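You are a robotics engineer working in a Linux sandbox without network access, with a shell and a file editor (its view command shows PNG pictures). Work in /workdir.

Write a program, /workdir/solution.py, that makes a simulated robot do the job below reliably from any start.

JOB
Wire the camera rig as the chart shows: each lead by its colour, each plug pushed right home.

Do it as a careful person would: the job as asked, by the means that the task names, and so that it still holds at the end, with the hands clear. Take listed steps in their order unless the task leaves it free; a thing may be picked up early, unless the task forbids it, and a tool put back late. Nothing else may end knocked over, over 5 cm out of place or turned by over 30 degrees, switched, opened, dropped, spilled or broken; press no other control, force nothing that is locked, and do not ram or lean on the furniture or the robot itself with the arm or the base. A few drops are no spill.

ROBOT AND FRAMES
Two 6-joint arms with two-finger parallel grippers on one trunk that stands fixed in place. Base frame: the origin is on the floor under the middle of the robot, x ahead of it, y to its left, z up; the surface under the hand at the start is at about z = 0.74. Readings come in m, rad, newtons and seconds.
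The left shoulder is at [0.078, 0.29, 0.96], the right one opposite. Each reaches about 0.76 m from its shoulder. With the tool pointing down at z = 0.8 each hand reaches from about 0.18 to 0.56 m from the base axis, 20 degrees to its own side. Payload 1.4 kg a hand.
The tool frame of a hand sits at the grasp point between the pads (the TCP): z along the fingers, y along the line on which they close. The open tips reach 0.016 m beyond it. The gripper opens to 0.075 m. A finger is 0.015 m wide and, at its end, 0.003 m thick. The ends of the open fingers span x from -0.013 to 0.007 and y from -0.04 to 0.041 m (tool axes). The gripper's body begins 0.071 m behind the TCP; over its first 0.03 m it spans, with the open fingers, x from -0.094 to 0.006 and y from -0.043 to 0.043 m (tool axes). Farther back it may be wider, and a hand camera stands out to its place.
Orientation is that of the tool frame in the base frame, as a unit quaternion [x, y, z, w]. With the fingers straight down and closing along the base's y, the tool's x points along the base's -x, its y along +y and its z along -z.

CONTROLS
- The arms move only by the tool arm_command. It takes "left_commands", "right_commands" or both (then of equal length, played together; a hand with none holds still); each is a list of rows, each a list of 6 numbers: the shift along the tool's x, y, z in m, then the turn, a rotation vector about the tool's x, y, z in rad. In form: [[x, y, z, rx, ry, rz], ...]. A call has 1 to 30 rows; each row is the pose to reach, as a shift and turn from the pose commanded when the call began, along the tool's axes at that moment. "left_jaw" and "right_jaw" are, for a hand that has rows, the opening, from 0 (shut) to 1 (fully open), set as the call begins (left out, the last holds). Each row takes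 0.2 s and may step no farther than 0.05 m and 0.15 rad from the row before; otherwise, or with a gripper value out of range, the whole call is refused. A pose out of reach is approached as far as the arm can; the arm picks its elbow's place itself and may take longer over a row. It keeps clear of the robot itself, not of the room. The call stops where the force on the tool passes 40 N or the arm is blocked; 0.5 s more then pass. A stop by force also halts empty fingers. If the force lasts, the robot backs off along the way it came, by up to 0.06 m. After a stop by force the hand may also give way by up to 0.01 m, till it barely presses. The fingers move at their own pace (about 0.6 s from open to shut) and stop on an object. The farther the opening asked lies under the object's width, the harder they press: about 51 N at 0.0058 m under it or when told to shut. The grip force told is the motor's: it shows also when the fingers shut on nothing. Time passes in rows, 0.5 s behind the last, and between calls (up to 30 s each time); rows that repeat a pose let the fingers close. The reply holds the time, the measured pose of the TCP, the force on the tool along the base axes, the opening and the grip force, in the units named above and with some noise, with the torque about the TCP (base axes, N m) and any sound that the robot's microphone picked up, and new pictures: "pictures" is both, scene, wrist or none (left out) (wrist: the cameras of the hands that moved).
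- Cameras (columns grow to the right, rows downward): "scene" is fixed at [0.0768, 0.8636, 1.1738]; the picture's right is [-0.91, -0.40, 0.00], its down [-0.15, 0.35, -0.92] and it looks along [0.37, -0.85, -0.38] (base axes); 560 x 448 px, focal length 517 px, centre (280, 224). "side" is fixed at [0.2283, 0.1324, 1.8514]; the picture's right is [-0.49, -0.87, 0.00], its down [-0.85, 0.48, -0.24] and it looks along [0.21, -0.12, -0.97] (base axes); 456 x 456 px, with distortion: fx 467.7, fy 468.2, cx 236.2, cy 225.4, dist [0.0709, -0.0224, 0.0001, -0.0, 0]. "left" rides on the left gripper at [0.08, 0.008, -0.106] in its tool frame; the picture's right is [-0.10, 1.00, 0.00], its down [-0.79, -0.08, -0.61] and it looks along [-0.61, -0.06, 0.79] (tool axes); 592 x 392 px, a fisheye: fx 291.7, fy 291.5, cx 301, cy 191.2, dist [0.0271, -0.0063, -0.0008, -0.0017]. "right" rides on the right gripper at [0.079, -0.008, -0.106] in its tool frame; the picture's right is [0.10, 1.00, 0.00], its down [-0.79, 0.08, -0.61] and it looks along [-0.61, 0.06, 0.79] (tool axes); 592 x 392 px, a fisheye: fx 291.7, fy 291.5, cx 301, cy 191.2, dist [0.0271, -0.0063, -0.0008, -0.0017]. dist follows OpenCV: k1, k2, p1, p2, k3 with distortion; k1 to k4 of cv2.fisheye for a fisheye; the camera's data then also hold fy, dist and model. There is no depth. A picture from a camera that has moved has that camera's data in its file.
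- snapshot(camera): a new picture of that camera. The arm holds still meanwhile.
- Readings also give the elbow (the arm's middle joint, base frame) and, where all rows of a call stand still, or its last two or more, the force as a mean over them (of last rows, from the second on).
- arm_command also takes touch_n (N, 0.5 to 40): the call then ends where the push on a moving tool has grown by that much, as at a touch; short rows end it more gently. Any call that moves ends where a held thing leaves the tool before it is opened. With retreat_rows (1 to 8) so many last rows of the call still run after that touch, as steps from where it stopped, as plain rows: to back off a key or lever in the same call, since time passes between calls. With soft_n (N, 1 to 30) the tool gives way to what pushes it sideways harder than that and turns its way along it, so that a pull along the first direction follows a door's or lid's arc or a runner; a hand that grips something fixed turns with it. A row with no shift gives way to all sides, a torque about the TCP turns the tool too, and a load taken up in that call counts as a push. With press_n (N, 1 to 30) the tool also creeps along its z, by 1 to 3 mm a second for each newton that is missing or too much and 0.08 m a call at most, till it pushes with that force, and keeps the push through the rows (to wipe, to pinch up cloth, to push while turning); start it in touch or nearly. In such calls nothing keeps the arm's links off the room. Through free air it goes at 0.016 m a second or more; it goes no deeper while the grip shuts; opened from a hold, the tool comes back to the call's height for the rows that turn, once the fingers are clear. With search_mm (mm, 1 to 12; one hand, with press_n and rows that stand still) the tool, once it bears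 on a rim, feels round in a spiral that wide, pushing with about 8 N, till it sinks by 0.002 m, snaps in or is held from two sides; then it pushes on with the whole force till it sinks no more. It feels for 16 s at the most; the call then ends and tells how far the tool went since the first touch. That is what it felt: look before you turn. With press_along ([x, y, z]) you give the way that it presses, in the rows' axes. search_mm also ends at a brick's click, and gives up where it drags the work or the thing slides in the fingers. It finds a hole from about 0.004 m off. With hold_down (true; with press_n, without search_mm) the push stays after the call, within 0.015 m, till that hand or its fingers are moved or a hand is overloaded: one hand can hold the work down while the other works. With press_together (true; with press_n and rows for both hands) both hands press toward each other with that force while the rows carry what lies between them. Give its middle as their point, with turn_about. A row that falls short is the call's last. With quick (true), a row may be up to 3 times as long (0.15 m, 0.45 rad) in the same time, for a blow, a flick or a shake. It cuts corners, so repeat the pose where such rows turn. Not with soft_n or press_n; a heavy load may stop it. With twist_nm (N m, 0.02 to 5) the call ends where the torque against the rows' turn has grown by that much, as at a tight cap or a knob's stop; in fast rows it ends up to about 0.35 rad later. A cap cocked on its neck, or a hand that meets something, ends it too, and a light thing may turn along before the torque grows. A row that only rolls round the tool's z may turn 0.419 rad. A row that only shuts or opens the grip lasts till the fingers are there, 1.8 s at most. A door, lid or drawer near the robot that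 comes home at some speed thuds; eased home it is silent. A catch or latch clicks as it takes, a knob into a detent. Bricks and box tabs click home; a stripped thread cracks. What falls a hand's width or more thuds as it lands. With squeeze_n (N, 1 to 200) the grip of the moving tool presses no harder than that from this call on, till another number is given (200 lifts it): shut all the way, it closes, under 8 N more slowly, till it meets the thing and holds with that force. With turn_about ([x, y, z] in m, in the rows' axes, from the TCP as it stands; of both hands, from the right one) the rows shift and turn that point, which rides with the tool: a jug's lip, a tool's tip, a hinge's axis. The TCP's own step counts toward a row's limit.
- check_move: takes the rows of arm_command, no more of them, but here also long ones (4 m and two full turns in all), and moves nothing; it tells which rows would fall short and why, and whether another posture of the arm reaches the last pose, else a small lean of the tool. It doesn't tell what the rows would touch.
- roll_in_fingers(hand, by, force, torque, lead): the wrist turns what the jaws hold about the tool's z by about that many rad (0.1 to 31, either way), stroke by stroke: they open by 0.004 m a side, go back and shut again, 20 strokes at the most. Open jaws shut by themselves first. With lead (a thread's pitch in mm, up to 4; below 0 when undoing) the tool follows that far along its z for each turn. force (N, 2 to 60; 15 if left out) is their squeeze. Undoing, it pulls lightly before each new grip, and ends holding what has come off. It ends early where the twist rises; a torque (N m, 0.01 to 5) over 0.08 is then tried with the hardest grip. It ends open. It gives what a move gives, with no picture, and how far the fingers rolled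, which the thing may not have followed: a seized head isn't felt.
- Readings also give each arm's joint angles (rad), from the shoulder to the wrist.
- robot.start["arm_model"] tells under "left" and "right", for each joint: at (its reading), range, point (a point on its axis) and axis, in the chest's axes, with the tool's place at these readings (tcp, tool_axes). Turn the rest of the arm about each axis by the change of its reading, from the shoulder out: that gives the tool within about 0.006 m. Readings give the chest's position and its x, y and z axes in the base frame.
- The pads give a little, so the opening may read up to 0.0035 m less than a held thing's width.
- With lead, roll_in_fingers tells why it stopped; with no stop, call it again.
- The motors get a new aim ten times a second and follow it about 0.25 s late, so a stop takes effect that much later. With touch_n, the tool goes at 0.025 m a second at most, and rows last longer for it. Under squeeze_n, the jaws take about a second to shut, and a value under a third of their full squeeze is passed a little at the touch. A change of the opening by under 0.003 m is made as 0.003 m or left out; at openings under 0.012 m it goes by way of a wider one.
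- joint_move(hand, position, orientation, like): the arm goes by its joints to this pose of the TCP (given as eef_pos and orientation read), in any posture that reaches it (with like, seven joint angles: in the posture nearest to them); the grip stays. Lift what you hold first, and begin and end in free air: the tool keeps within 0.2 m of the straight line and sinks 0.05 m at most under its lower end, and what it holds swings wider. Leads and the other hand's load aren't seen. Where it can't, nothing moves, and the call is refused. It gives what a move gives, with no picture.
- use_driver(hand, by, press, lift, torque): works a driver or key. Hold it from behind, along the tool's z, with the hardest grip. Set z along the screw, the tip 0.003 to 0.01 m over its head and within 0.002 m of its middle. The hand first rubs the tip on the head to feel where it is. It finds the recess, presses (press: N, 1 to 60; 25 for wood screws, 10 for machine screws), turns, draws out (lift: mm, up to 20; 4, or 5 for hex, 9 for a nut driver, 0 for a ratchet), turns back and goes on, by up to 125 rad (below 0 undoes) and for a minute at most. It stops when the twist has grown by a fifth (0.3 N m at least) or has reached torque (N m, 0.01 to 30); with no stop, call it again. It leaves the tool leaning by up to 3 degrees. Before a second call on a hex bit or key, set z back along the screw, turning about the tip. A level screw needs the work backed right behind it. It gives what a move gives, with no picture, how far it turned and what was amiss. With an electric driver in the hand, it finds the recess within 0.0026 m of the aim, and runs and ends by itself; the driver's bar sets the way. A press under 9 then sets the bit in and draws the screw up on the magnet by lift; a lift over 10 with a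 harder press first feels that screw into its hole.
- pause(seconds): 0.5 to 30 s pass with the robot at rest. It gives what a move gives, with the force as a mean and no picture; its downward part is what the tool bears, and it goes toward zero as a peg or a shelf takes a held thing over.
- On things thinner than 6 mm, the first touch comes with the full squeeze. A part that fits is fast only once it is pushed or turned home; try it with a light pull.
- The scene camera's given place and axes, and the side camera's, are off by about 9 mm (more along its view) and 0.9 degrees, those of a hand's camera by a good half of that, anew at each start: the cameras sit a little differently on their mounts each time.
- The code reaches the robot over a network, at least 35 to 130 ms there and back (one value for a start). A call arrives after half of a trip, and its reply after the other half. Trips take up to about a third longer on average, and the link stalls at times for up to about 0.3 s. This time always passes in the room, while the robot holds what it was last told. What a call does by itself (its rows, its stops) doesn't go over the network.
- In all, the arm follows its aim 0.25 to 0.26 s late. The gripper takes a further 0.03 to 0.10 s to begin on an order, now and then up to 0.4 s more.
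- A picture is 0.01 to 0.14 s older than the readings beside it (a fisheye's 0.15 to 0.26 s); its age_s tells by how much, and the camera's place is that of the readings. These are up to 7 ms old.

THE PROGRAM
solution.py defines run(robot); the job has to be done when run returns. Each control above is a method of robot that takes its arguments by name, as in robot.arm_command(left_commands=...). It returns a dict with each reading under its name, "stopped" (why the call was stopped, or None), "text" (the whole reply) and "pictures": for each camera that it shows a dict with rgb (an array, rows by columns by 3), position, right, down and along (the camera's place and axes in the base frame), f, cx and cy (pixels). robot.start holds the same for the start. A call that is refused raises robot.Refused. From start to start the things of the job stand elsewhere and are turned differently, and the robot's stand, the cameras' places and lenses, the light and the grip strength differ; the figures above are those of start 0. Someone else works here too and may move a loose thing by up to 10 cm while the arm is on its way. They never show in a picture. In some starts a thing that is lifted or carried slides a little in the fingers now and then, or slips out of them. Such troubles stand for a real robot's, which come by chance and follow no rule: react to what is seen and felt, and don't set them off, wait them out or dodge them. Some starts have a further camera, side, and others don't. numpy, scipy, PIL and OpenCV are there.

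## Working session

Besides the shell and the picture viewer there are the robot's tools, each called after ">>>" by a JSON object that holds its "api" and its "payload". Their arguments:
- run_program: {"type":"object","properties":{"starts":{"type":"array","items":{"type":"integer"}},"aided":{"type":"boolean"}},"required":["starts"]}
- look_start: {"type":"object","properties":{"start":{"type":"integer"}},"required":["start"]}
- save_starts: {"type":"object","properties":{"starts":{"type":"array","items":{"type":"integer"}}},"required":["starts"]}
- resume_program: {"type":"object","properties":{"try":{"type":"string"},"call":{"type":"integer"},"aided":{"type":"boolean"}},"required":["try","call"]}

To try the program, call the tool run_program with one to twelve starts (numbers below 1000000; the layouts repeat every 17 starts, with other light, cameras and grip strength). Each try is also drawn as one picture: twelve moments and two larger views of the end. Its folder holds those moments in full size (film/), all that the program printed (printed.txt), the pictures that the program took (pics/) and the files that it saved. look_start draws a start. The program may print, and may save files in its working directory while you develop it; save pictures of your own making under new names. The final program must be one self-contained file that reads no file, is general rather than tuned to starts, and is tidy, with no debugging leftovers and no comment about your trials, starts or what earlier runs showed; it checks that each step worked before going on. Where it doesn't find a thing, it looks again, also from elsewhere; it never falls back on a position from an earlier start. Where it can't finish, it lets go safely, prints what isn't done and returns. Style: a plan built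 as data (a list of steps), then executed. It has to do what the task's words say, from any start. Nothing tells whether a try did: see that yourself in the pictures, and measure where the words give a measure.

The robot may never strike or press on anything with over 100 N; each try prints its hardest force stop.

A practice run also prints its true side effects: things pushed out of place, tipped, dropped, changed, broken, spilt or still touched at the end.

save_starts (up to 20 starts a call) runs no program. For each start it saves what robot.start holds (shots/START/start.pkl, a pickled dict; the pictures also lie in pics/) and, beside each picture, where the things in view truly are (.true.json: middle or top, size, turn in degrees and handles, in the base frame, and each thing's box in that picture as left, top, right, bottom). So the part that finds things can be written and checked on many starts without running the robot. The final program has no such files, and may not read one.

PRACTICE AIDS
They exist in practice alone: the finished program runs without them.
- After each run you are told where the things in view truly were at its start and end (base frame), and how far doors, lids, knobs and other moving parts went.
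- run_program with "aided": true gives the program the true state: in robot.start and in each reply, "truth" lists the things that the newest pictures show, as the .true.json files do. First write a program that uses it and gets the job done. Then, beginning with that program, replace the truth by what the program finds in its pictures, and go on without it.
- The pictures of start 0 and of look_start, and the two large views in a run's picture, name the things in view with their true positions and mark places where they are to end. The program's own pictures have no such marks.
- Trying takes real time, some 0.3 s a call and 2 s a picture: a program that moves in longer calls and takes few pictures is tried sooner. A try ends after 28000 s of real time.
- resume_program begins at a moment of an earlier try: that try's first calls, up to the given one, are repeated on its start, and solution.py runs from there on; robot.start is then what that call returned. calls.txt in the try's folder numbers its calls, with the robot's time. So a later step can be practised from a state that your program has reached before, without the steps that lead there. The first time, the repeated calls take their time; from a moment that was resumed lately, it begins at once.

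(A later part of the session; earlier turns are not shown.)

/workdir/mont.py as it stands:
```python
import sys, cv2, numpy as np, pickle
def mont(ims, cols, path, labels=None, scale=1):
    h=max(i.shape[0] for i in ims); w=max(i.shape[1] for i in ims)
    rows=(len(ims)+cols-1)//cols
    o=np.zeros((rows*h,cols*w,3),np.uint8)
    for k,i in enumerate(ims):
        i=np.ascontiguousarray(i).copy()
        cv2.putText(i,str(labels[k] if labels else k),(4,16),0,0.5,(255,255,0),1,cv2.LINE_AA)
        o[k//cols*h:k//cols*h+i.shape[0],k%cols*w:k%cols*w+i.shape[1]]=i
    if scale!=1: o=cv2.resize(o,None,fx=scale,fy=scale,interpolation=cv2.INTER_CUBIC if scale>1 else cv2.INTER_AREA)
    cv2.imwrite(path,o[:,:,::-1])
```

```bash
cd /workdir && ls && wc -l lib.py dev.py ex.py solution.py && cat lib.py
```

```text
V.pkl
__pycache__
an1.pkl
an1.py
an2.py
an3.py
an4.py
ba1.pkl
ba1.py
ba2.pkl
ba2.py
ba3.pkl
ba3.py
base.py
dev.py
ex.py
fing.pkl
fing.py
geo.py
kin.py
lib.py
m0.py
m1.pkl
m2.py
mont.py
pba.py
pba2.py
pics
plot.py
plugm.py
rigm.py
runs
shots
solution.py
start0
sv.py
t1.py
trk4.pkl
trk4.py
v
  731 lib.py
   38 dev.py
   35 ex.py
   39 solution.py
  843 total
"""Wires the camera rig: seven leads, fourteen plugs.

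Everything is worked out in the rig's frame: the origin lies in the middle of the
devices' fronts at socket height, x points into the fronts, y to the left, z up.
"""
import itertools

import cv2
import numpy as np
from scipy.ndimage import gaussian_filter1d
from scipy.spatial.transform import Rotation

MM = 0.001
DEG = np.pi / 180

# ------------------------------------------------------------------ geometry


def rotation(vector):
    return cv2.Rodrigues(np.asarray(vector, float))[0]


def skew(v):
    return np.array([[0, -v[2], v[1]], [v[2], 0, -v[0]], [-v[1], v[0], 0]])


class Pose:
    """A rigid frame: origin p and axes R (as columns)."""

    def __init__(self, p=(0, 0, 0), R=np.eye(3)):
        self.p, self.R = np.array(p, float), R

    def __matmul__(self, other):
        if isinstance(other, Pose):
            return Pose(self.p + self.R @ other.p, self.R @ other.R)
        return np.asarray(other) @ self.R.T + self.p

    def inv(self):
        return Pose(-self.R.T @ self.p, self.R.T)

    def nudged(self, step):
        """Shifted by step[:3] and turned about its own origin by step[3:]."""
        return Pose(self.p + step[:3], rotation(step[3:]) @ self.R)

    def shifted(self, x=0.0, y=0.0, z=0.0):
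        return Pose(self.p + (x, y, z), self.R)

    def minus(self, other):
        return np.r_[self.p - other.p, Rotation.from_matrix(self.R @ other.R.T).as_rotvec()]

    @property
    def yaw(self):
        return np.arctan2(-self.R[0, 1], self.R[1, 1])


def flat_pose(p, yaw=0.0):
    return Pose(p, rotation((0, 0, yaw)))


def tool_pose(p, yaw=0.0, tilt=0.0):
    """Fingers down and leaning forward by tilt, closing across the heading yaw."""
    return Pose(p, rotation((0, 0, yaw)) @ rotation((0, -tilt, 0)) @ np.diag([-1.0, 1.0, -1.0]))


class Lens:
    """The fisheye of a hand camera; points are in the camera's own axes."""

    def __init__(self, picture):
        self.f = np.array([picture["f"], picture.get("fy", picture["f"])])
        self.centre = np.array([picture["cx"], picture["cy"]])
        self.k = np.asarray(picture["dist"], float)

    def pixels(self, q):
        r = np.hypot(q[..., 0], q[..., 1]) + 1e-12
        t = np.arctan2(r, q[..., 2])
        s, k = t * t, self.k
        bent = t * (1 + s * (k[0] + s * (k[1] + s * (k[2] + s * k[3]))))
        return q[..., :2] * (bent / r)[..., None] * self.f + self.centre

    def slopes(self, q):
        """How the pixels change with the points: n x 2 x 3."""
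        here = self.pixels(q)
        return np.stack([(self.pixels(q + d) - here) / 1e-6 for d in np.eye(3) * 1e-6], -1)

    def motion_slopes(self, camera, points, pivot):
        """How the pixels of points change as they shift and turn about pivot: n x 2 x 6."""
        shift = self.slopes(camera.inv() @ points) @ camera.R.T
        return np.concatenate([shift, np.cross((points - pivot)[:, None], shift)], -1)


def sample(image, uv, mode=cv2.INTER_CUBIC):
    uv = np.asarray(uv, np.float32)
    if uv.ndim == 2:
        return cv2.remap(image, uv[:, None], None, mode)[:, 0]
    return cv2.remap(image, uv, None, mode)


def find_edges(image, uv, normals, reach):
    """Offset along each normal of the steepest fall of the image, and its strength.

    In an image of several channels any change counts as a fall.
    """
    t = np.arange(-reach - 2, reach + 2.01, 0.25)
    line = uv[:, None] + t[None, :, None] * normals[:, None]
    side = 0.7 * normals[:, None, ::-1] * [1, -1]
    profile = sum(sample(image, line + k * side) for k in (-1, 0, 1)) / 3
    fall = -4 * gaussian_filter1d(profile, 2.0, axis=1, order=1)
    if fall.ndim == 3:
        fall = np.linalg.norm(fall, axis=2)
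    i, rows = fall[:, 8:-8].argmax(1) + 8, np.arange(len(uv))
    a, b, c = fall[rows, i - 1], fall[rows, i], fall[rows, i + 1]
    offset = t[i] + 0.25 * np.clip(0.5 * (a - c) / np.minimum(a + c - 2 * b, -1e-6), -1, 1)
    return offset, np.where((i > 8) & (i < len(t) - 9), b, 0)


# ------------------------------------------------------------------- the rig

TABLE_Z = -41.8 * MM

# name: kind, y in mm, width of its lettering in mm
SOCKETS = {
    "NETWORK/LAN": ("lan", 386.5, 18.0),
    "RECORDER/LAN": ("lan", 296.5, 18.0),
    "RECORDER/CAM A": ("usb", 246.5, 28.45),
    "RECORDER/CAM B": ("usb", 196.5, 28.45),
    "CAMERA A/DATA": ("usb", 122.5, 23.5),
    "CAMERA A/SYNC": ("jack", 80.5, 24.2),
    "CAMERA B/DATA": ("usb", 17.5, 23.5),
    "CAMERA B/SYNC": ("jack", -24.5, 24.2),
    "TRIGGER/SYNC A": ("jack", -96.5, 32.8),
    "TRIGGER/SYNC B": ("jack", -141.5, 32.8),
    "TRIGGER/POWER": ("dc", -186.5, 32.7),
    "SUPPLY/TRIGGER": ("dc", -262.5, 34.7),
    "SUPPLY/LAMP": ("dc", -310.5, 25.4),
    "LAMP/POWER": ("dc", -386.5, 32.7),
}
# name: y, z, width and height of its title in mm, light (1) or dark (-1) lettering
DEVICES = {
    "NETWORK": (386.5, 23.7, 53.2, 7.8, -1),
    "RECORDER": (246.5, 27.8, 81.5, 10.5, -1),
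    "CAMERA A": (101.5, 27.9, 69.2, 9.7, 1),
    "CAMERA B": (-3.5, 27.9, 68.6, 9.7, 1),
    "TRIGGER": (-141.2, 27.8, 65.2, 10.5, -1),
    "SUPPLY": (-286.5, 27.8, 55.5, 10.5, -1),
    "LAMP": (-386.5, 27.9, 40.8, 10.7, -1),
}
HOLES = {"lan": (13.3, 9.5), "usb": (13.5, 6.0), "jack": (4.8,), "dc": (6.8,)}

# letter: advance, left and right bearing, in thousandths of the type size
GLYPHS = {
    "A": (722, 25, 25), "B": (722, 67, 44), "C": (722, 41, 24), "D": (722, 67, 42),
    "E": (667, 67, 38), "G": (778, 41, 57), "I": (278, 67, 67), "K": (722, 67, 10),
    "L": (611, 67, 30), "M": (833, 67, 67), "N": (722, 67, 67), "O": (778, 41, 41),
    "P": (667, 67, 33), "R": (722, 67, 20), "S": (667, 29, 36), "T": (611, 11, 11),
    "U": (722, 60, 62), "W": (944, 0, 0), "Y": (667, 17, 17), " ": (278, 0, 0),
}
KERNING = {" A": -37, "AT": -74, "TA": -74, "LY": -92}


def lettering(text):
    """The text in bold sans capitals, cropped to its ink."""
    strip, x = np.zeros((69, 100 * len(text)), np.float32), 0
    for i, letter in enumerate(text):
        advance, left, right = GLYPHS[letter]
        if letter != " ":
            ink = np.zeros((160, 200), np.uint8)
            cv2.putText(ink, letter, (30, 120), cv2.FONT_HERSHEY_SIMPLEX, 3.0, 255, 14, cv2.LINE_AA)
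            u, v, w, h = cv2.boundingRect(ink)
            a, b = round((x + left) / 10), round((x + advance - right) / 10)
            glyph = cv2.resize(ink[v:v + h, u:u + w], (b - a, 69), interpolation=cv2.INTER_AREA)
            strip[:, a:b] = np.maximum(strip[:, a:b], glyph / 255)
        x += advance + KERNING.get(text[i:i + 2], 0)
    inked = np.flatnonzero(strip.any(0))
    return strip[:, inked[0]:inked[-1] + 1]


def summit(scores):
    """Column, row and height of the best score, or None if it lies on the border."""
    _, top, _, (x, y) = cv2.minMaxLoc(scores)
    if not (0 < x < scores.shape[1] - 1 and 0 < y < scores.shape[0] - 1):
        return None
    n = scores[y - 1:y + 2, x - 1:x + 2].astype(float)
    mixed = (n[2, 2] + n[0, 0] - n[0, 2] - n[2, 0]) / 4
    curve = np.array([[n[1, 2] + n[1, 0] - 2 * top, mixed], [mixed, n[2, 1] + n[0, 1] - 2 * top]])
    if np.linalg.det(curve) <= 0:
        return None
    slope = np.array([n[1, 2] - n[1, 0], n[2, 1] - n[0, 1]]) / 2
    dx, dy = np.clip(-np.linalg.solve(curve, slope), -1, 1)
    return x + dx, y + dy, top


class Front:
    """A drawing of the rig's front, cut into patches that can be found in pictures."""

    CELL, LEFT, TOP = 0.5, 450.0, 54.0
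    SHAPE = (200, 1800)

    def __init__(self):
        self.patches = []
        fine = np.zeros((4 * self.SHAPE[0], 4 * self.SHAPE[1]), np.float32)
        for name, (y, z, width, height, shade) in DEVICES.items():
            self._write(fine, name, y, z, width, height, shade, -0.5)
        for name, (kind, y, width) in SOCKETS.items():
            device, label = name.split("/")
            height = 5.5 if label == "TRIGGER" else 6.7
            self._write(fine, label, y + 0.1, 13.0, width, height, DEVICES[device][4], 0.0)
            self._punch(fine, y, HOLES[kind])
        self.drawing = cv2.resize(fine, self.SHAPE[::-1], interpolation=cv2.INTER_AREA)
        self.points = np.array([patch[:3] for patch in self.patches]) * MM

    def _fine_place(self, y, z):
        return (self.LEFT - y) * 4 / self.CELL + 1.5, (self.TOP - z) * 4 / self.CELL + 1.5

    def _write(self, fine, text, y, z, width, height, shade, x):
        ink = lettering(text)
        (u, v), (rows, columns) = self._fine_place(y, z), ink.shape
        su, sv = width * 4 / self.CELL / columns, height * 4 / self.CELL / rows
        warp = np.array([[su, 0, u - su * (columns - 1) / 2], [0, sv, v - sv * (rows - 1) / 2]])
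        fine += shade * cv2.warpAffine(ink, warp, fine.shape[::-1])
        n = max(1, round(width / 13))
        for j in range(n):
            self.patches.append((x, y + width * (0.5 - (j + 0.5) / n), z, width / n / 2 + 1.5, height / 2 + 2))

    def _punch(self, fine, y, size):
        u, v = self._fine_place(y, 0.0)
        u0, v0 = int(u) - 80, int(v) - 60
        du, dv = np.meshgrid(np.arange(160) + u0 - u, np.arange(120) + v0 - v)
        half = np.array(size) * 2 / self.CELL + 0.5
        if len(size) == 1:
            hole = np.clip(half[0] - np.hypot(du, dv), 0, 1)
        else:
            hole = np.clip(half[0] - abs(du), 0, 1) * np.clip(half[1] - abs(dv), 0, 1)
        fine[v0:v0 + 120, u0:u0 + 160] -= hole
        self.patches.append((0.0, y, 0.0, size[0] / 2 + 3.5, size[-1] / 2 + 3.5))

    def match(self, view, camera, reach):
        """Rig points, the pixels where they are seen and weights, searched within reach mm."""
        rows, columns = self.SHAPE
        y, z = np.meshgrid(self.LEFT - (4 * np.arange(columns // 4) + 1.5) * self.CELL,
                           self.TOP - (4 * np.arange(rows // 4) + 1.5) * self.CELL)
        uv = view.project(np.stack([0 * y, y, z], -1) * MM, camera).astype(np.float32)
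        uv = cv2.resize(uv, (columns, rows))
        flat, free = sample(view.gray, uv), sample(view.free, uv, cv2.INTER_NEAREST)
        found, r = [], int(reach / self.CELL)
        for i, (_, y, z, half_w, half_h) in enumerate(self.patches):
            u, v = round((self.LEFT - y) / self.CELL), round((self.TOP - z) / self.CELL)
            a, b = int(half_w / self.CELL), int(half_h / self.CELL)
            su, sv = np.linalg.norm(uv[v, u + 1] - uv[v, u]), np.linalg.norm(uv[v + 1, u] - uv[v, u])
            if min(su, sv) < 0.55 * self.CELL or free[v - b:v + b + 1, u - a:u + a + 1].mean() < 0.97:
                continue
            pattern = self.drawing[v - b - 8:v + b + 9, u - a - 8:u + a + 9]
            pattern = cv2.GaussianBlur(pattern, (0, 0), 0.8 / su, sigmaY=0.8 / sv)[8:-8, 8:-8]
            window = flat[v - b - r:v + b + r + 1, u - a - r:u + a + r + 1]
            peak = summit(cv2.matchTemplate(window, pattern, cv2.TM_CCOEFF_NORMED))
            if peak and peak[2] > 0.6:
                found.append((i, y - (peak[0] - r) * self.CELL, z - (peak[1] - r) * self.CELL, peak[2]))
        found = np.array(found).reshape(-1, 4)
        seen = view.project(np.c_[0 * found[:, 0], found[:, 1:3]] * MM, camera)
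        return self.points[found[:, 0].astype(int)], seen, ((found[:, 3] - 0.5) / 0.4) ** 2

    def track(self, view, expected, spread, reaches=(8, 3, 2), start=None):
        """The camera's pose, its covariance and the number of patches that agree."""
        camera, prior, noise = start or expected, np.linalg.inv(spread), 0.3
        covariance, agreeing = spread, 0
        for reach in reaches:
            points, seen, weights = self.match(view, camera, reach)
            if len(points) < 4:
                return expected, spread, 0
            for turn in range(12):
                miss = view.project(points, camera) - seen
                slopes = -view.lens.motion_slopes(camera, points, camera.p)
                tolerance = 2 * max(noise, reach * 0.6 ** turn)
                w = weights / (1 + (miss ** 2).sum(1) / tolerance ** 2) ** 2 / noise ** 2
                covariance = np.linalg.inv(np.einsum("n,nik,nil->kl", w, slopes, slopes) + prior)
                pull = np.einsum("n,nik,ni->k", w, slopes, miss) + prior @ camera.minus(expected)
                camera = camera.nudged(-covariance @ pull)
            agreeing = int((np.linalg.norm(view.project(points, camera) - seen, axis=1) < 0.6).sum())
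        return camera, covariance, agreeing

    def guesses(self, view, camera):
        """Likely poses of the rig in the frame of camera, found by the devices' titles."""
        step, found = 3 * self.CELL, []
        drawing = cv2.GaussianBlur(self.drawing, (0, 0), 2.4)[::3, ::3]
        ys, zs = np.arange(0.7, -0.7, -step * MM), np.arange(0.88, 0.69, -step * MM)
        for x, yaw in itertools.product(np.arange(0.44, 0.70, 0.015), (0.0, -0.15, 0.15)):
            wall = flat_pose((x, camera.p[1], 0), yaw)
            grid = np.stack(np.broadcast_arrays(0.0, ys[None], zs[:, None]), -1)
            flat = sample(view.gray, view.project(wall @ grid, camera))
            for y, _, width, _, _ in DEVICES.values():
                u, a = round((self.LEFT - y) / step), int((width / 2 + 5) / step)
                scores = cv2.matchTemplate(flat, drawing[12:42, u - a:u + a + 1], cv2.TM_CCOEFF_NORMED)
                _, score, _, (column, row) = cv2.minMaxLoc(scores)
                origin = (0, ys[column + a] - y * MM, zs[row] - (self.TOP - 12 * step) * MM)
                found.append((score, wall @ Pose(origin)))
        return [pose for _, pose in sorted(found, key=lambda item: -item[0])[:8]]


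# --------------------------------------------------------------- the fingers

# Outline of a finger as the hand camera sees it: x, distance from the pad, z (tool axes).
FINGER = MM * np.array([[6.5, 21.5, -46.3], [6.3, 7.5, -12.3], [6.2, 2.6, 15.7], [5.5, 0.1, 15.0],
                        [-4.4, 0.0, 14.5], [-17.6, 0.1, 0.7], [-40.3, 1.6, -24.8]])
FINGER_ROOT = MM * np.array([[-90, 0, -70], [6, 10, -68]])
PALM = MM * np.array(list(itertools.product((-94, -45, 6), (-46, 0, 46), (-69, -110))), float)


def finger_points(points, width, side):
    return (points + [0, width / 2, 0]) * [1, side, 1]


def finger_outline(width):
    """Points on both fingers' outlines and the outlines' directions there."""
    points, directions = [], []
    for side in (1, -1):
        corners = finger_points(FINGER, width, side)
        for a, b, n in zip(corners[:-1], corners[1:], (8, 8, 1, 3, 4, 8)):
            points += [a + (b - a) * (i + 1) / (n + 1) for i in range(n)]
            directions += [side * (b - a) / np.linalg.norm(b - a)] * n
< truncated lines 365-495 >
...corners = uv[order]
            sides = np.roll(corners, -1, 0) - corners
            lengths = np.linalg.norm(sides, axis=1) + 1e-9
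            normals = sides[:, ::-1] * [1, -1] / lengths[:, None]
            normals *= np.sign(((corners - corners.mean(0)) * normals).sum())
            hulls.append((part[order], corners, sides, lengths, normals))
        found = []
        for k, (points, corners, sides, lengths, normals) in enumerate(hulls):
            run = np.r_[0, np.cumsum(lengths)]
            at = np.arange(step / 2, run[-1], step)
            i = np.searchsorted(run, at) - 1
            share = ((at - run[i]) / lengths[i])[:, None]
            uv, ahead = corners[i] + share * sides[i], np.roll(points, -1, 0)
            keep = np.ones(len(at), bool) if k != 1 else points[i, 0] != ahead[i, 0]
            for m, other in enumerate(hulls):
                if m != k and (k, m) != (0, 2):
                    keep &= ((uv[:, None] - other[1]) * other[4]).sum(2).max(1) > 1.0
            local = points[i] + share * (ahead[i] - points[i])
            found.append(np.c_[np.full(len(at), k), local, normals[i]][keep])
        found = np.vstack(found)
        return found[:, 0].astype(int), pose @ found[:, 1:4], found[:, 4:]

    def fit(self, view, colour, expected, spread, reaches=(6, 4, 3, 2, 1.5, 1.5), start=None, nose=True):
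        """The plug's pose, its covariance and the share of its outline that agrees."""
        pose, prior = start or expected, np.linalg.inv(spread)
        covariance, agreeing = spread, 0.0
        contrast = view.rgb @ np.float32(PAINTS[colour][1])
        for reach in reaches:
            part, points, normals = self.outline(view, pose)
            uv = view.project(points)
            use = (sample(view.free, uv, cv2.INTER_NEAREST) > 0) if len(uv) else np.zeros(0, bool)
            use &= (part < 2) | (nose and reach <= 2)
            if use.sum() < 15:
                return expected, spread, 0.0
            part, points, normals, uv = part[use], points[use], normals[use], uv[use]
            offset, strength = find_edges(contrast, uv, normals, reach)
            if (part == 2).any():
                offset[part == 2], strength[part == 2] = find_edges(view.rgb, uv[part == 2], normals[part == 2], reach)
            slopes = np.einsum("ni,nik->nk", normals, view.lens.motion_slopes(view.camera, points, pose.p))
            step, trust = np.zeros(6), np.clip((strength - 2) / 6, 0, 1)
            for tolerance in (reach, reach / 2, max(0.4, reach / 4)):
                w = trust / (1 + ((offset - slopes @ step) / tolerance) ** 2) ** 2 / 0.6 ** 2
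                covariance = np.linalg.inv(slopes.T @ (w[:, None] * slopes) + prior)
                step = covariance @ (slopes.T @ (w * offset) - prior @ pose.minus(expected))
            pose = pose.nudged(step)
            agreeing = float(((abs(offset - slopes @ step) < 0.8) & (strength > 2.5))[part < 2].mean())
        return pose, covariance, agreeing


def find_plugs(view, colour, shape, region):
    """Plugs of a colour that lie on the table within region (x0, x1, y0, y1): (score, pose) pairs."""
    level, mine = TABLE_Z + shape.height / 2, COLOURS.index(colour)
    xs, ys = np.arange(region[0] - 0.04, region[1] + 0.04, MM), np.arange(region[2] - 0.04, region[3] + 0.04, MM)
    grid = np.stack(np.broadcast_arrays(xs[None], ys[:, None], level), -1)
    uv = view.project(grid)
    paint, free = sample(view.paint, uv, cv2.INTER_NEAREST), sample(view.free, uv, cv2.INTER_NEAREST) > 0
    free &= grid[..., 0] < -0.004
    own, table = free & (paint == mine), free & (paint == len(COLOURS))
    inside = (own - 1.0 * table - 0.15 * (free & ~own & ~table)).astype(np.float32)
    outside = own.astype(np.float32)
    mass = cv2.GaussianBlur(outside, (0, 0), 5.0)
    mass[:40] = mass[-40:] = mass[:, :40] = mass[:, -40:] = 0
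    found = []
    for _ in range(5):
        _, peak, _, (i, j) = cv2.minMaxLoc(mass)
        if peak < 0.42:
            break
        best = None
        for yaw in np.arange(-180, 180, 10) * DEG:
            middle = flat_pose((0, 0, 0), yaw) @ Pose((shape.length / 2, 0, 0))
            masks = np.zeros((3, 101, 101), np.uint8)
            for mask, part in zip(masks, shape.parts):
                rays = (middle @ part) + (xs[i], ys[j], level) - view.camera.p
                shadow = view.camera.p + rays * ((level - view.camera.p[2]) / rays[:, 2:])
                corners = ((shadow[:, :2] - (xs[i], ys[j])) / MM + 50) * 16
                cv2.fillConvexPoly(mask, cv2.convexHull(corners.astype(np.int32)), 1, shift=4)
            plug = masks[0] | masks[1]
            rim = cv2.dilate(plug, np.ones((9, 9), np.uint8)) - plug
            core = cv2.erode(masks[0], np.ones((2, 2), np.uint8)) + 2.0 * (masks[1] & ~masks[0])
            windows = [cv2.getRectSubPix(layer, (121, 121), (i, j)) for layer in (inside, outside)]
            scores = (cv2.matchTemplate(windows[0], core.astype(np.float32), cv2.TM_CCORR)
                      - cv2.matchTemplate(windows[1], rim.astype(np.float32), cv2.TM_CCORR)) / core.sum()
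            _, score, _, (u, v) = cv2.minMaxLoc(scores)
            if best is None or score > best[0]:
                best = score, middle.shifted(xs[i] + (u - 10) * MM, ys[j] + (v - 10) * MM, level), plug, u, v
        score, pose, plug, u, v = best
        cv2.circle(mass, (i, j), 9, 0, -1)
        if score > 0.35:
            found.append((score, pose))
            rows, columns = np.nonzero(cv2.dilate(plug, np.ones((7, 7), np.uint8)))
            mass[np.clip(rows + j + v - 60, 0, len(ys) - 1), np.clip(columns + i + u - 60, 0, len(xs) - 1)] = 0
    return sorted(found, key=lambda item: -item[0])


# ------------------------------------------------------------------ the arms

JOINTS = [0, 1, 3, 4, 5, 6]


class Chain:
    """An arm's kinematics in the base frame."""

    def __init__(self, start, side):
        model = start["arm_model"][side]
        chest = Pose(start["chest position"], np.array(start["chest axes"], float).T)
        self.rest = np.array(model["at"])[JOINTS]
        self.limits = np.array(model["range"])[JOINTS]
        self.points = chest @ np.array(model["point"])[JOINTS]
        axes = np.array(model["axis"])[JOINTS] @ chest.R.T
        self.axes = axes / np.linalg.norm(axes, axis=1)[:, None]
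        tool = chest @ Pose(model["tcp"], np.array(model["tool_axes"]).T)
        self.tool = Pose(tool.p, Rotation.from_matrix(tool.R).as_matrix())

    def forward(self, q):
        """The tool's pose and its Jacobian."""
        link, points, axes = Pose(), [], []
        for axis, point, angle in zip(self.axes, self.points, q - self.rest):
            points.append(link @ point)
            axes.append(link.R @ axis)
            turn = rotation(axis * angle)
            link = link @ Pose(point - turn @ point, turn)
        tool = link @ self.tool
        return tool, np.vstack([np.cross(axes, tool.p - np.array(points)).T, np.transpose(axes)])

    def inverse(self, pose, q):
        """Joint angles near q that come as close to pose as the arm can."""
        for _ in range(30):
            tool, slopes = self.forward(q)
            miss = pose.minus(tool)
            if abs(miss).max() < 1e-6:
                break
            step = np.linalg.solve(slopes.T @ slopes + 1e-5 * np.eye(6), slopes.T @ miss)
            q = np.clip(q + step * min(1, 0.3 / abs(step).max()), *self.limits.T)
        return q


class Hand:
    """One arm with its camera.

    The joints' readings are off by a steady bias and by play that changes as they move;
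    a Kalman filter estimates both, and the base's pose in the rig's frame, from pictures.
    """

    PLAY = np.array([2.0, 2.0, 2.0, 3.0, 2.5, 2.5]) * 1e-3
    BACKLASH = np.array([2.8, 1.1, 0.5, 0.5, 0.5, 0.5]) * 1e-3
    STIFFNESS = np.array([80.0, 80.0, 80.0, 10.0, 10.0, 10.0])

    def __init__(self, robot, side, front):
        self.robot, self.side, self.front = robot, side, front
        self.sign = 1 if side == "left" else -1
        self.chain = Chain(robot.start, side)
        self.q = self.motors = self.chain.rest
        self.state = np.zeros(12)
        self.spread = np.diag(np.r_[np.full(6, 0.035), self.PLAY, 0.03, 0.03, 0.02, 0.003, 0.003, 0.06] ** 2)
        self.base = Pose()
        self.sag = np.array([0.0, 2.5, 1.5, -1.2, -0.6, 0.3]) * 1e-3
        self.drag = np.array([3.0, 13.0, 6.5, 5.0, 4.8, 4.0]) * 1e-3 + self.BACKLASH
        self.read(robot.start)
        self.commanded = self.chain.forward(self.q)[0]
        picture = robot.start["pictures"][side]
        axes = Rotation.from_matrix(np.array([picture[k] for k in ("right", "down", "along")]).T)
        self.mount = self.commanded.inv() @ Pose(picture["position"], axes.as_matrix())
        self.table = TABLE_RGB

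    def read(self, reply):
        self.reply = reply
        reading = Pose(reply[self.side + "_eef_pos"], Rotation.from_quat(reply[self.side + "_orientation"]).as_matrix())
        counts = np.array(reply[self.side + "_joint angles"])[JOINTS]
        tool, slopes = self.chain.forward(counts)
        weights = np.repeat([0.12 * MM, 0.0008], 3) ** -2
        normal = slopes.T @ (weights[:, None] * slopes) + np.eye(6) / 0.0006 ** 2
        self.motors = counts + np.linalg.solve(normal, slopes.T @ (weights * reading.minus(tool)))
        q = np.clip(self.q, self.motors - self.BACKLASH, self.motors + self.BACKLASH)
        kept = np.r_[np.ones(6), np.exp(-abs(q - self.q) / 0.02 - 0.05), np.ones(6)]
        self.state = self.state * kept[:12]
        self.spread = self.spread * np.outer(kept, kept)
        self.spread[6:12, 6:12] += np.diag(self.PLAY ** 2 * (1 - kept[6:12] ** 2))
        self.spread[:6, :6] += np.eye(6) * 1e-5 * np.linalg.norm(q - self.q)
        self.q = q
        self.width = reply[self.side + "_gripper_width"]
        self.force = self.base.R @ reply.get(self.side + "_mean force", reply[self.side + "_contact_force"])

    @property
    def bias(self):
        return self.state[:6] + self.state[6:]

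    @property
    def tool(self):
        """Where the fingers truly are, in the rig's frame."""
        return self.base @ self.chain.forward(self.q + self.bias)[0]

    def joints_for(self, pose, near=None):
        """Joint readings at which the fingers are at pose."""
        return self.chain.inverse(self.base.inv() @ pose, (self.q if near is None else near) + self.bias) - self.bias

    def _camera_model(self):
        """The camera's expected pose, and how it changes with the filter's state."""
        tool, slopes = self.chain.forward(self.q + self.bias)
        camera = tool @ self.mount
        slopes[:3] -= skew(camera.p - tool.p) @ slopes[3:]
        slopes = np.vstack([self.base.R @ slopes[:3], self.base.R @ slopes[3:]])
        camera = self.base @ camera
        by_base = np.eye(6)
        by_base[:3, 3:] = -skew(camera.p - self.base.p)
        return camera, np.hstack([slopes, slopes, by_base])

    def view(self, picture):
        table = table_colour(picture["rgb"])
        self.table = self.table if table is None else table
        view = View(picture, self.mount, self.width, self.table)
        view.camera = self.tool @ self.mount
        return view

    def sight(self, view, least=6):
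        """Corrects the filter by the rig's lettering in view; tells whether enough of it was found."""
        expected, slopes = self._camera_model()
        spread = slopes @ self.spread @ slopes.T
        camera, covariance, view.patches = self.front.track(view, expected, spread)
        view.sighted = view.patches >= least
        if view.sighted:
            gain = self.spread @ slopes.T @ np.linalg.inv(spread)
            for _ in range(3):
                step = gain @ camera.minus(self._camera_model()[0])
                self.state, self.base = self.state + step[:12], self.base.nudged(step[12:])
            self.spread = self.spread - gain @ (spread - covariance) @ gain.T
        view.camera = self.tool @ self.mount
        return view.sighted

    def find_rig(self, view):
        """Looks for the rig anywhere in view; tells whether it was found."""
        loose, best = np.diag(np.repeat([0.03, 0.05], 3) ** 2), (0, None)
        for rig in self.front.guesses(view, view.camera):
            camera, _, patches = self.front.track(view, rig.inv() @ view.camera, loose, (8, 8, 4, 2))
            best = max(best, (patches, camera), key=lambda item: item[0])
        if best[0] < 16:
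            return False
        self.base = Pose(best[1].p - view.camera.p)
        _, slopes = self._camera_model()
        gain = self.spread @ slopes.T @ np.linalg.inv(slopes @ self.spread @ slopes.T)
        for _ in range(5):
            step = gain @ best[1].minus(self._camera_model()[0])
            self.state, self.base = self.state + step[:12], self.base.nudged(step[12:])
        return self.sight(view)

    def send(self, aims, jaw=None, look=False, **options):
        """Plays joint aims as rows; gives the view at their end if look is set."""
        poses = [self.chain.forward(aim)[0] for aim in aims]
        while poses:
            part, poses = poses[:30], poses[30:]
            steps = [self.commanded.inv() @ pose for pose in part]
            call = {self.side + "_commands": [step.minus(Pose()).tolist() for step in steps], **options}
            if jaw is not None:
                call[self.side + "_jaw"] = float(np.clip(jaw / 0.075, 0, 1))
            if look and not poses:
                call["pictures"] = "wrist"
            reply = self.robot.arm_command(**call)
            self.commanded, self.aim = part[-1], aims[-1]
            self.read(reply)
            if reply["stopped"]:
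                break
        return self.view(reply["pictures"][self.side]) if look and not poses else None

    def lead_for(self, force, point):
        """How far the joints' aims must lead for the tool to press with force at point."""
        tool, slopes = self.chain.forward(self.q + self.bias)
        force, arm = self.base.R.T @ force, self.base.inv() @ point - tool.p
        return slopes.T @ np.r_[force, np.cross(arm, force)] / self.STIFFNESS

    def move(self, *waypoints, speed=0.035, hold=2, **options):
        """Goes in straight lines through poses, leading each joint by its friction."""
        aims, q, last, q0 = [], self.q, self.tool, self.q
        way = np.zeros(6)
        for pose in waypoints:
            span = pose.minus(last)
            n = int(np.ceil(max(np.linalg.norm(span[:3]) / speed, np.linalg.norm(span[3:]) / 0.1, 1)))
            for i in range(1, n + 1):
                q, before = self.joints_for(last.nudged(span * i / n), q), q
                way = np.clip((q - before) / 5e-4, -1, 1)
                aims.append(q - self.sag + way * self.drag)
            last = pose
        view = self.send(aims + aims[-1:] * hold, **options)
        self.last_move = (q0, q, aims[-1], self.q, way)
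        return view
```

```bash
cd /workdir && cat dev.py ex.py solution.py sv.py
```

```text
import pickle, time, numpy as np, sys
import lib
from lib import *
np.set_printoptions(suppress=True,linewidth=200,precision=2)
class Rec:
    """records calls"""
    def __init__(s,robot):
        s.r=robot; s.start=robot.start; s.Refused=robot.Refused; s.log=[]
    def __getattr__(s,n):
        f=getattr(s.r,n)
        def g(**k):
            r=f(**k); s.log.append((n,k,r)); return r
        return g
    def save(s,extra=None): pickle.dump((s.start,s.log,extra),open('log.pkl','wb'))
class Replay:
    class Refused(Exception): pass
        s.start,s.log,s.extra=pickle.load(open(path,'rb')); s.i=0
    def __getattr__(s,n):
        def g(**k):
            if s.i>=len(s.log): raise EOFError
            m,_,r=s.log[s.i]; assert m==n,(m,n); s.i+=1; return r
        return g
def show(view,plugs=(),scale=2,crop=None,front=None,mask=False,rot=True):
    im=np.clip(view.rgb*1.25,0,255).astype(np.uint8)
    if mask: im[view.free==0]//=2
    im=cv2.resize(im,None,fx=scale,fy=scale,interpolation=cv2.INTER_CUBIC)
    def dots(uv,c,r=0):
        for u in (uv+.5)*scale-.5:
            if np.isfinite(u).all() and abs(u).max()<1e4: cv2.circle(im,(round(u[0]),round(u[1])),r,c,-1)
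    for shape,pose in plugs: dots(view.project(shape.outline(view,pose)[1]),(0,255,255))
    if front is not None: dots(view.project(front.points),(255,0,0),1)
    if crop is not None:
        x0,y0,x1,y1=[int(c*scale) for c in crop]; im=im[max(y0,0):y1,max(x0,0):x1]
    return np.ascontiguousarray(np.rot90(im,2)) if rot else im
def pp(P): return np.r_[P.p*1000,np.degrees(Rotation.from_matrix(P.R).as_rotvec())]
def dd(d): return np.r_[d[:3]*1000,np.degrees(d[3:])]
KIND=dict(white='lan',red='usb',green='usb',yellow='jack',purple='jack',black='dc',orange='dc')
from dev import *
VIEWS=[]
def keep(tag,v,plugs=()): VIEWS.append((tag,v,list(plugs)))
def setup(robot,side,F):
    h=Hand(robot,side,F); s=h.sign
    shots=[(robot.start['pictures'][side],h.width)]
    h.move(tool_pose((0.38,0.2*s,0.86),0,20*DEG),jaw=0.075,look=True); shots.append((h.reply['pictures'][side],h.width))
    h.move(tool_pose((0.38,0.2*s,0.86),0,20*DEG),jaw=0.03,look=True,hold=4); shots.append((h.reply['pictures'][side],h.width))
    m,q=fit_mount(shots,h.mount); print('mount',dd(m.minus(h.mount)),q); h.mount=m
    v=h.view(h.reply['pictures'][side]); print('found',h.find_rig(v),v.patches); keep('s',v)
    for y,z,yaw,t in ((0.33,0.04,0,25),(0.08,0.04,0,25)):
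        v=h.move(tool_pose((-0.10,y*s,z),yaw,t*DEG),look=True); pre=v.camera; h.sight(v); print('survey',v.patches,dd(v.camera.minus(pre))); keep('s',v)
    return h
TAB=np.diag([.004,.004,.0003,.005,.005,.2])**2
def grasp_pose(plug,back=27*MM,tilt=27*DEG,gap=1*MM):
    p=plug@np.array([-back,0,0]); return tool_pose((p[0],p[1],TABLE_Z+16.8*MM+gap),plug.yaw,tilt)
def look(h,*w,**k):
    v=h.move(*w,look=True,**k); pre=v.camera; h.sight(v); v.jump=dd(v.camera.minus(pre)); return v
def pick(h,col,y,which=0,**gk):
    s=Shape(KIND[col])
    v=look(h,tool_pose((-0.10,y,0.04),0,20*DEG),jaw=0.04)
    c=sorted(find_plugs(v,col,s,(-0.22,0,y-.15,y+.15))[:2],key=lambda c:-c[1].p[1]); plug=c[which][1]
    plug,_,ag=s.fit(v,col,plug,TAB); print('plug',pp(plug),ag); keep('find',v,[(s,plug)])
    for dz in (25,6,0):
        g=grasp_pose(plug,**gk).shifted(z=dz*MM)
        g=g.shifted(z=plug.p[2]-TABLE_Z-s.height/2)
        v=look(h,g,jaw=s.width+0.018,speed=0.02); plug,_,ag=s.fit(v,col,flat_pose(plug.p,plug.yaw),np.diag([.006,.004,.004,.005,.005,.1])**2)
        print('hover',dz,v.patches,'jump',v.jump,'err',dd(h.tool.minus(g)),'plug',pp(plug),ag,h.force); keep('hov',v,[(s,plug)])
    v=look(h,h.tool,jaw=0.0,hold=6)
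    plug,cov,ag=s.fit(v,col,flat_pose(plug.p,plug.yaw),np.diag([.003,.003,.0003,.01,.01,.1])**2)
    held=h.tool.inv()@plug; print('closed',h.width,h.force,'plug',pp(plug),'held',pp(held),ag); keep('closed',v,[(s,plug)])
    return s,held
def inhand(h,v,s,col,held,tag):
    plug,cov,ag=s.fit(v,col,h.tool@held,np.diag([.002,.002,.002,.03,.05,.05])**2,reaches=(4,3,2,1.5,1.5)); keep(tag,v,[(s,plug)])
    return plug,ag
import sys; sys.path.insert(0,'/workdir')
from ex import *
def run(robot):
    robot=Rec(robot)
    try: go(robot)
    finally: robot.save(VIEWS)
def go(robot):
    F=Front(); h=setup(robot,'left',F); rng=np.random.default_rng(0)
    for col,yy,name in (('green',0.16,'RECORDER/CAM B'),('yellow',0.03,'CAMERA A/SYNC')):
        s,held=pick(h,col,yy)
        sock=np.array([0,SOCKETS[name][1]*MM,0])
        aim=lambda d,y=0,z=0:Pose(sock+[-s.nose+d*MM,y*MM,z*MM])@held.inv()
        nose=lambda:(h.tool@held@np.array([s.nose,0,0])-sock)*1000
        def truth(): return [t['centre'] for t in h.reply['truth'] if t['name']==col+' plug' and t['centre'][2]>.76]
        def jab(mm,force=0):
            a=h.q-h.sag; a[3]-=h.drag[3]+mm*MM/0.22
            a=a+h.lead_for(np.array([force,0,0.]),sock)
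            v=h.send([h.aim+(a-h.aim)*f for f in (.33,.66,1,1,1)],look=True); h.sight(v); return v
        v=look(h,h.tool.shifted(z=0.04),aim(-12,0,-10),speed=0.025); print('pre',nose(),truth())
        v=look(h,aim(-5,0,-10)); print('pre',nose(),truth())
        v=jab(12); n=nose(); print('touch',n,h.force,truth()); keep('touch',v,[(s,h.tool@held)])
        ray=(h.tool@held).p-v.camera.p; held=h.tool.inv()@(h.tool@held).shifted(*(ray*(-n[0]*MM/ray[0])))
        keep('touch2',v,[(s,h.tool@held)])
        for i in range(28):
            y,z=rng.uniform(-1.2,1.2,2)
            if nose()[0]>1: h.move(aim(-8,*nose()[1:]),speed=0.004)
            look(h,aim(-3,y,z-0.9),speed=0.004); a=nose()
            v=jab(-a[0]+6); b=nose(); v=jab(2,2.5); c=nose()
            print('peck',col,np.array([y,z]),a,b,c,h.force,truth(),[l for l in h.reply['text'].split('\n') if not l.startswith(('left','right','chest','t:'))]); keep('peck',v,[(s,h.tool@held)])
            if i>=20 and c[0]>1.5: break
        for f in (2,4,6,9,12,15,20,25):
            q=h.joints_for(h.tool.shifted(x=0.001)); a=q-h.sag+np.sign(q-h.q)*h.drag+h.lead_for(np.array([f,0,0.]),sock)
            v=h.send([h.aim+(a-h.aim)*f for f in (.33,.66,1,1,1)],look=True); h.sight(v)
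            print('push',f,nose(),dd((h.tool@held).minus(Pose()))[3:],h.force,h.reply['left_ft_torque'],truth(),h.reply['stopped'],[l for l in h.reply['text'].split('\n') if not l.startswith(('left','right','chest','t:'))]); keep('push',v,[(s,h.tool@held)])
            print('    lead',(h.aim-h.motors)*1e3)
            if h.reply['stopped']: return
        a=h.q-h.sag; v=h.send([h.aim+(a-h.aim)*f for f in np.r_[1:9,8,8]/8],look=True); h.sight(v); print('relax',nose(),truth())
        v=h.send([a]*4,jaw=s.width+0.012,look=True); h.sight(v); keep('open',v,[(s,Pose(sock))])
        v=look(h,h.tool.shifted(-0.005,0,0.04)); keep('up',v,[(s,Pose(sock))]); print(truth())
from dev import *
from mont import mont
import glob
def load(run):
    return pickle.load(open(glob.glob(f'runs/{int(run):03d}_*/log.pkl')[0],'rb'))
if __name__=='__main__':
    st,log,V=load(sys.argv[1]); print([(i,v[0]) for i,v in enumerate(V)])
    idx=eval(sys.argv[2]); crop=eval(sys.argv[3]) if len(sys.argv)>3 else None; sc=float(sys.argv[4]) if len(sys.argv)>4 else (3 if crop else 1)
    F=Front()
    mont([show(V[i][1],V[i][2],sc,crop,front=F) for i in idx],int(sys.argv[5]) if len(sys.argv)>5 else 3,'v/a.png',[f'{i} {V[i][0]}' for i in idx])
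```

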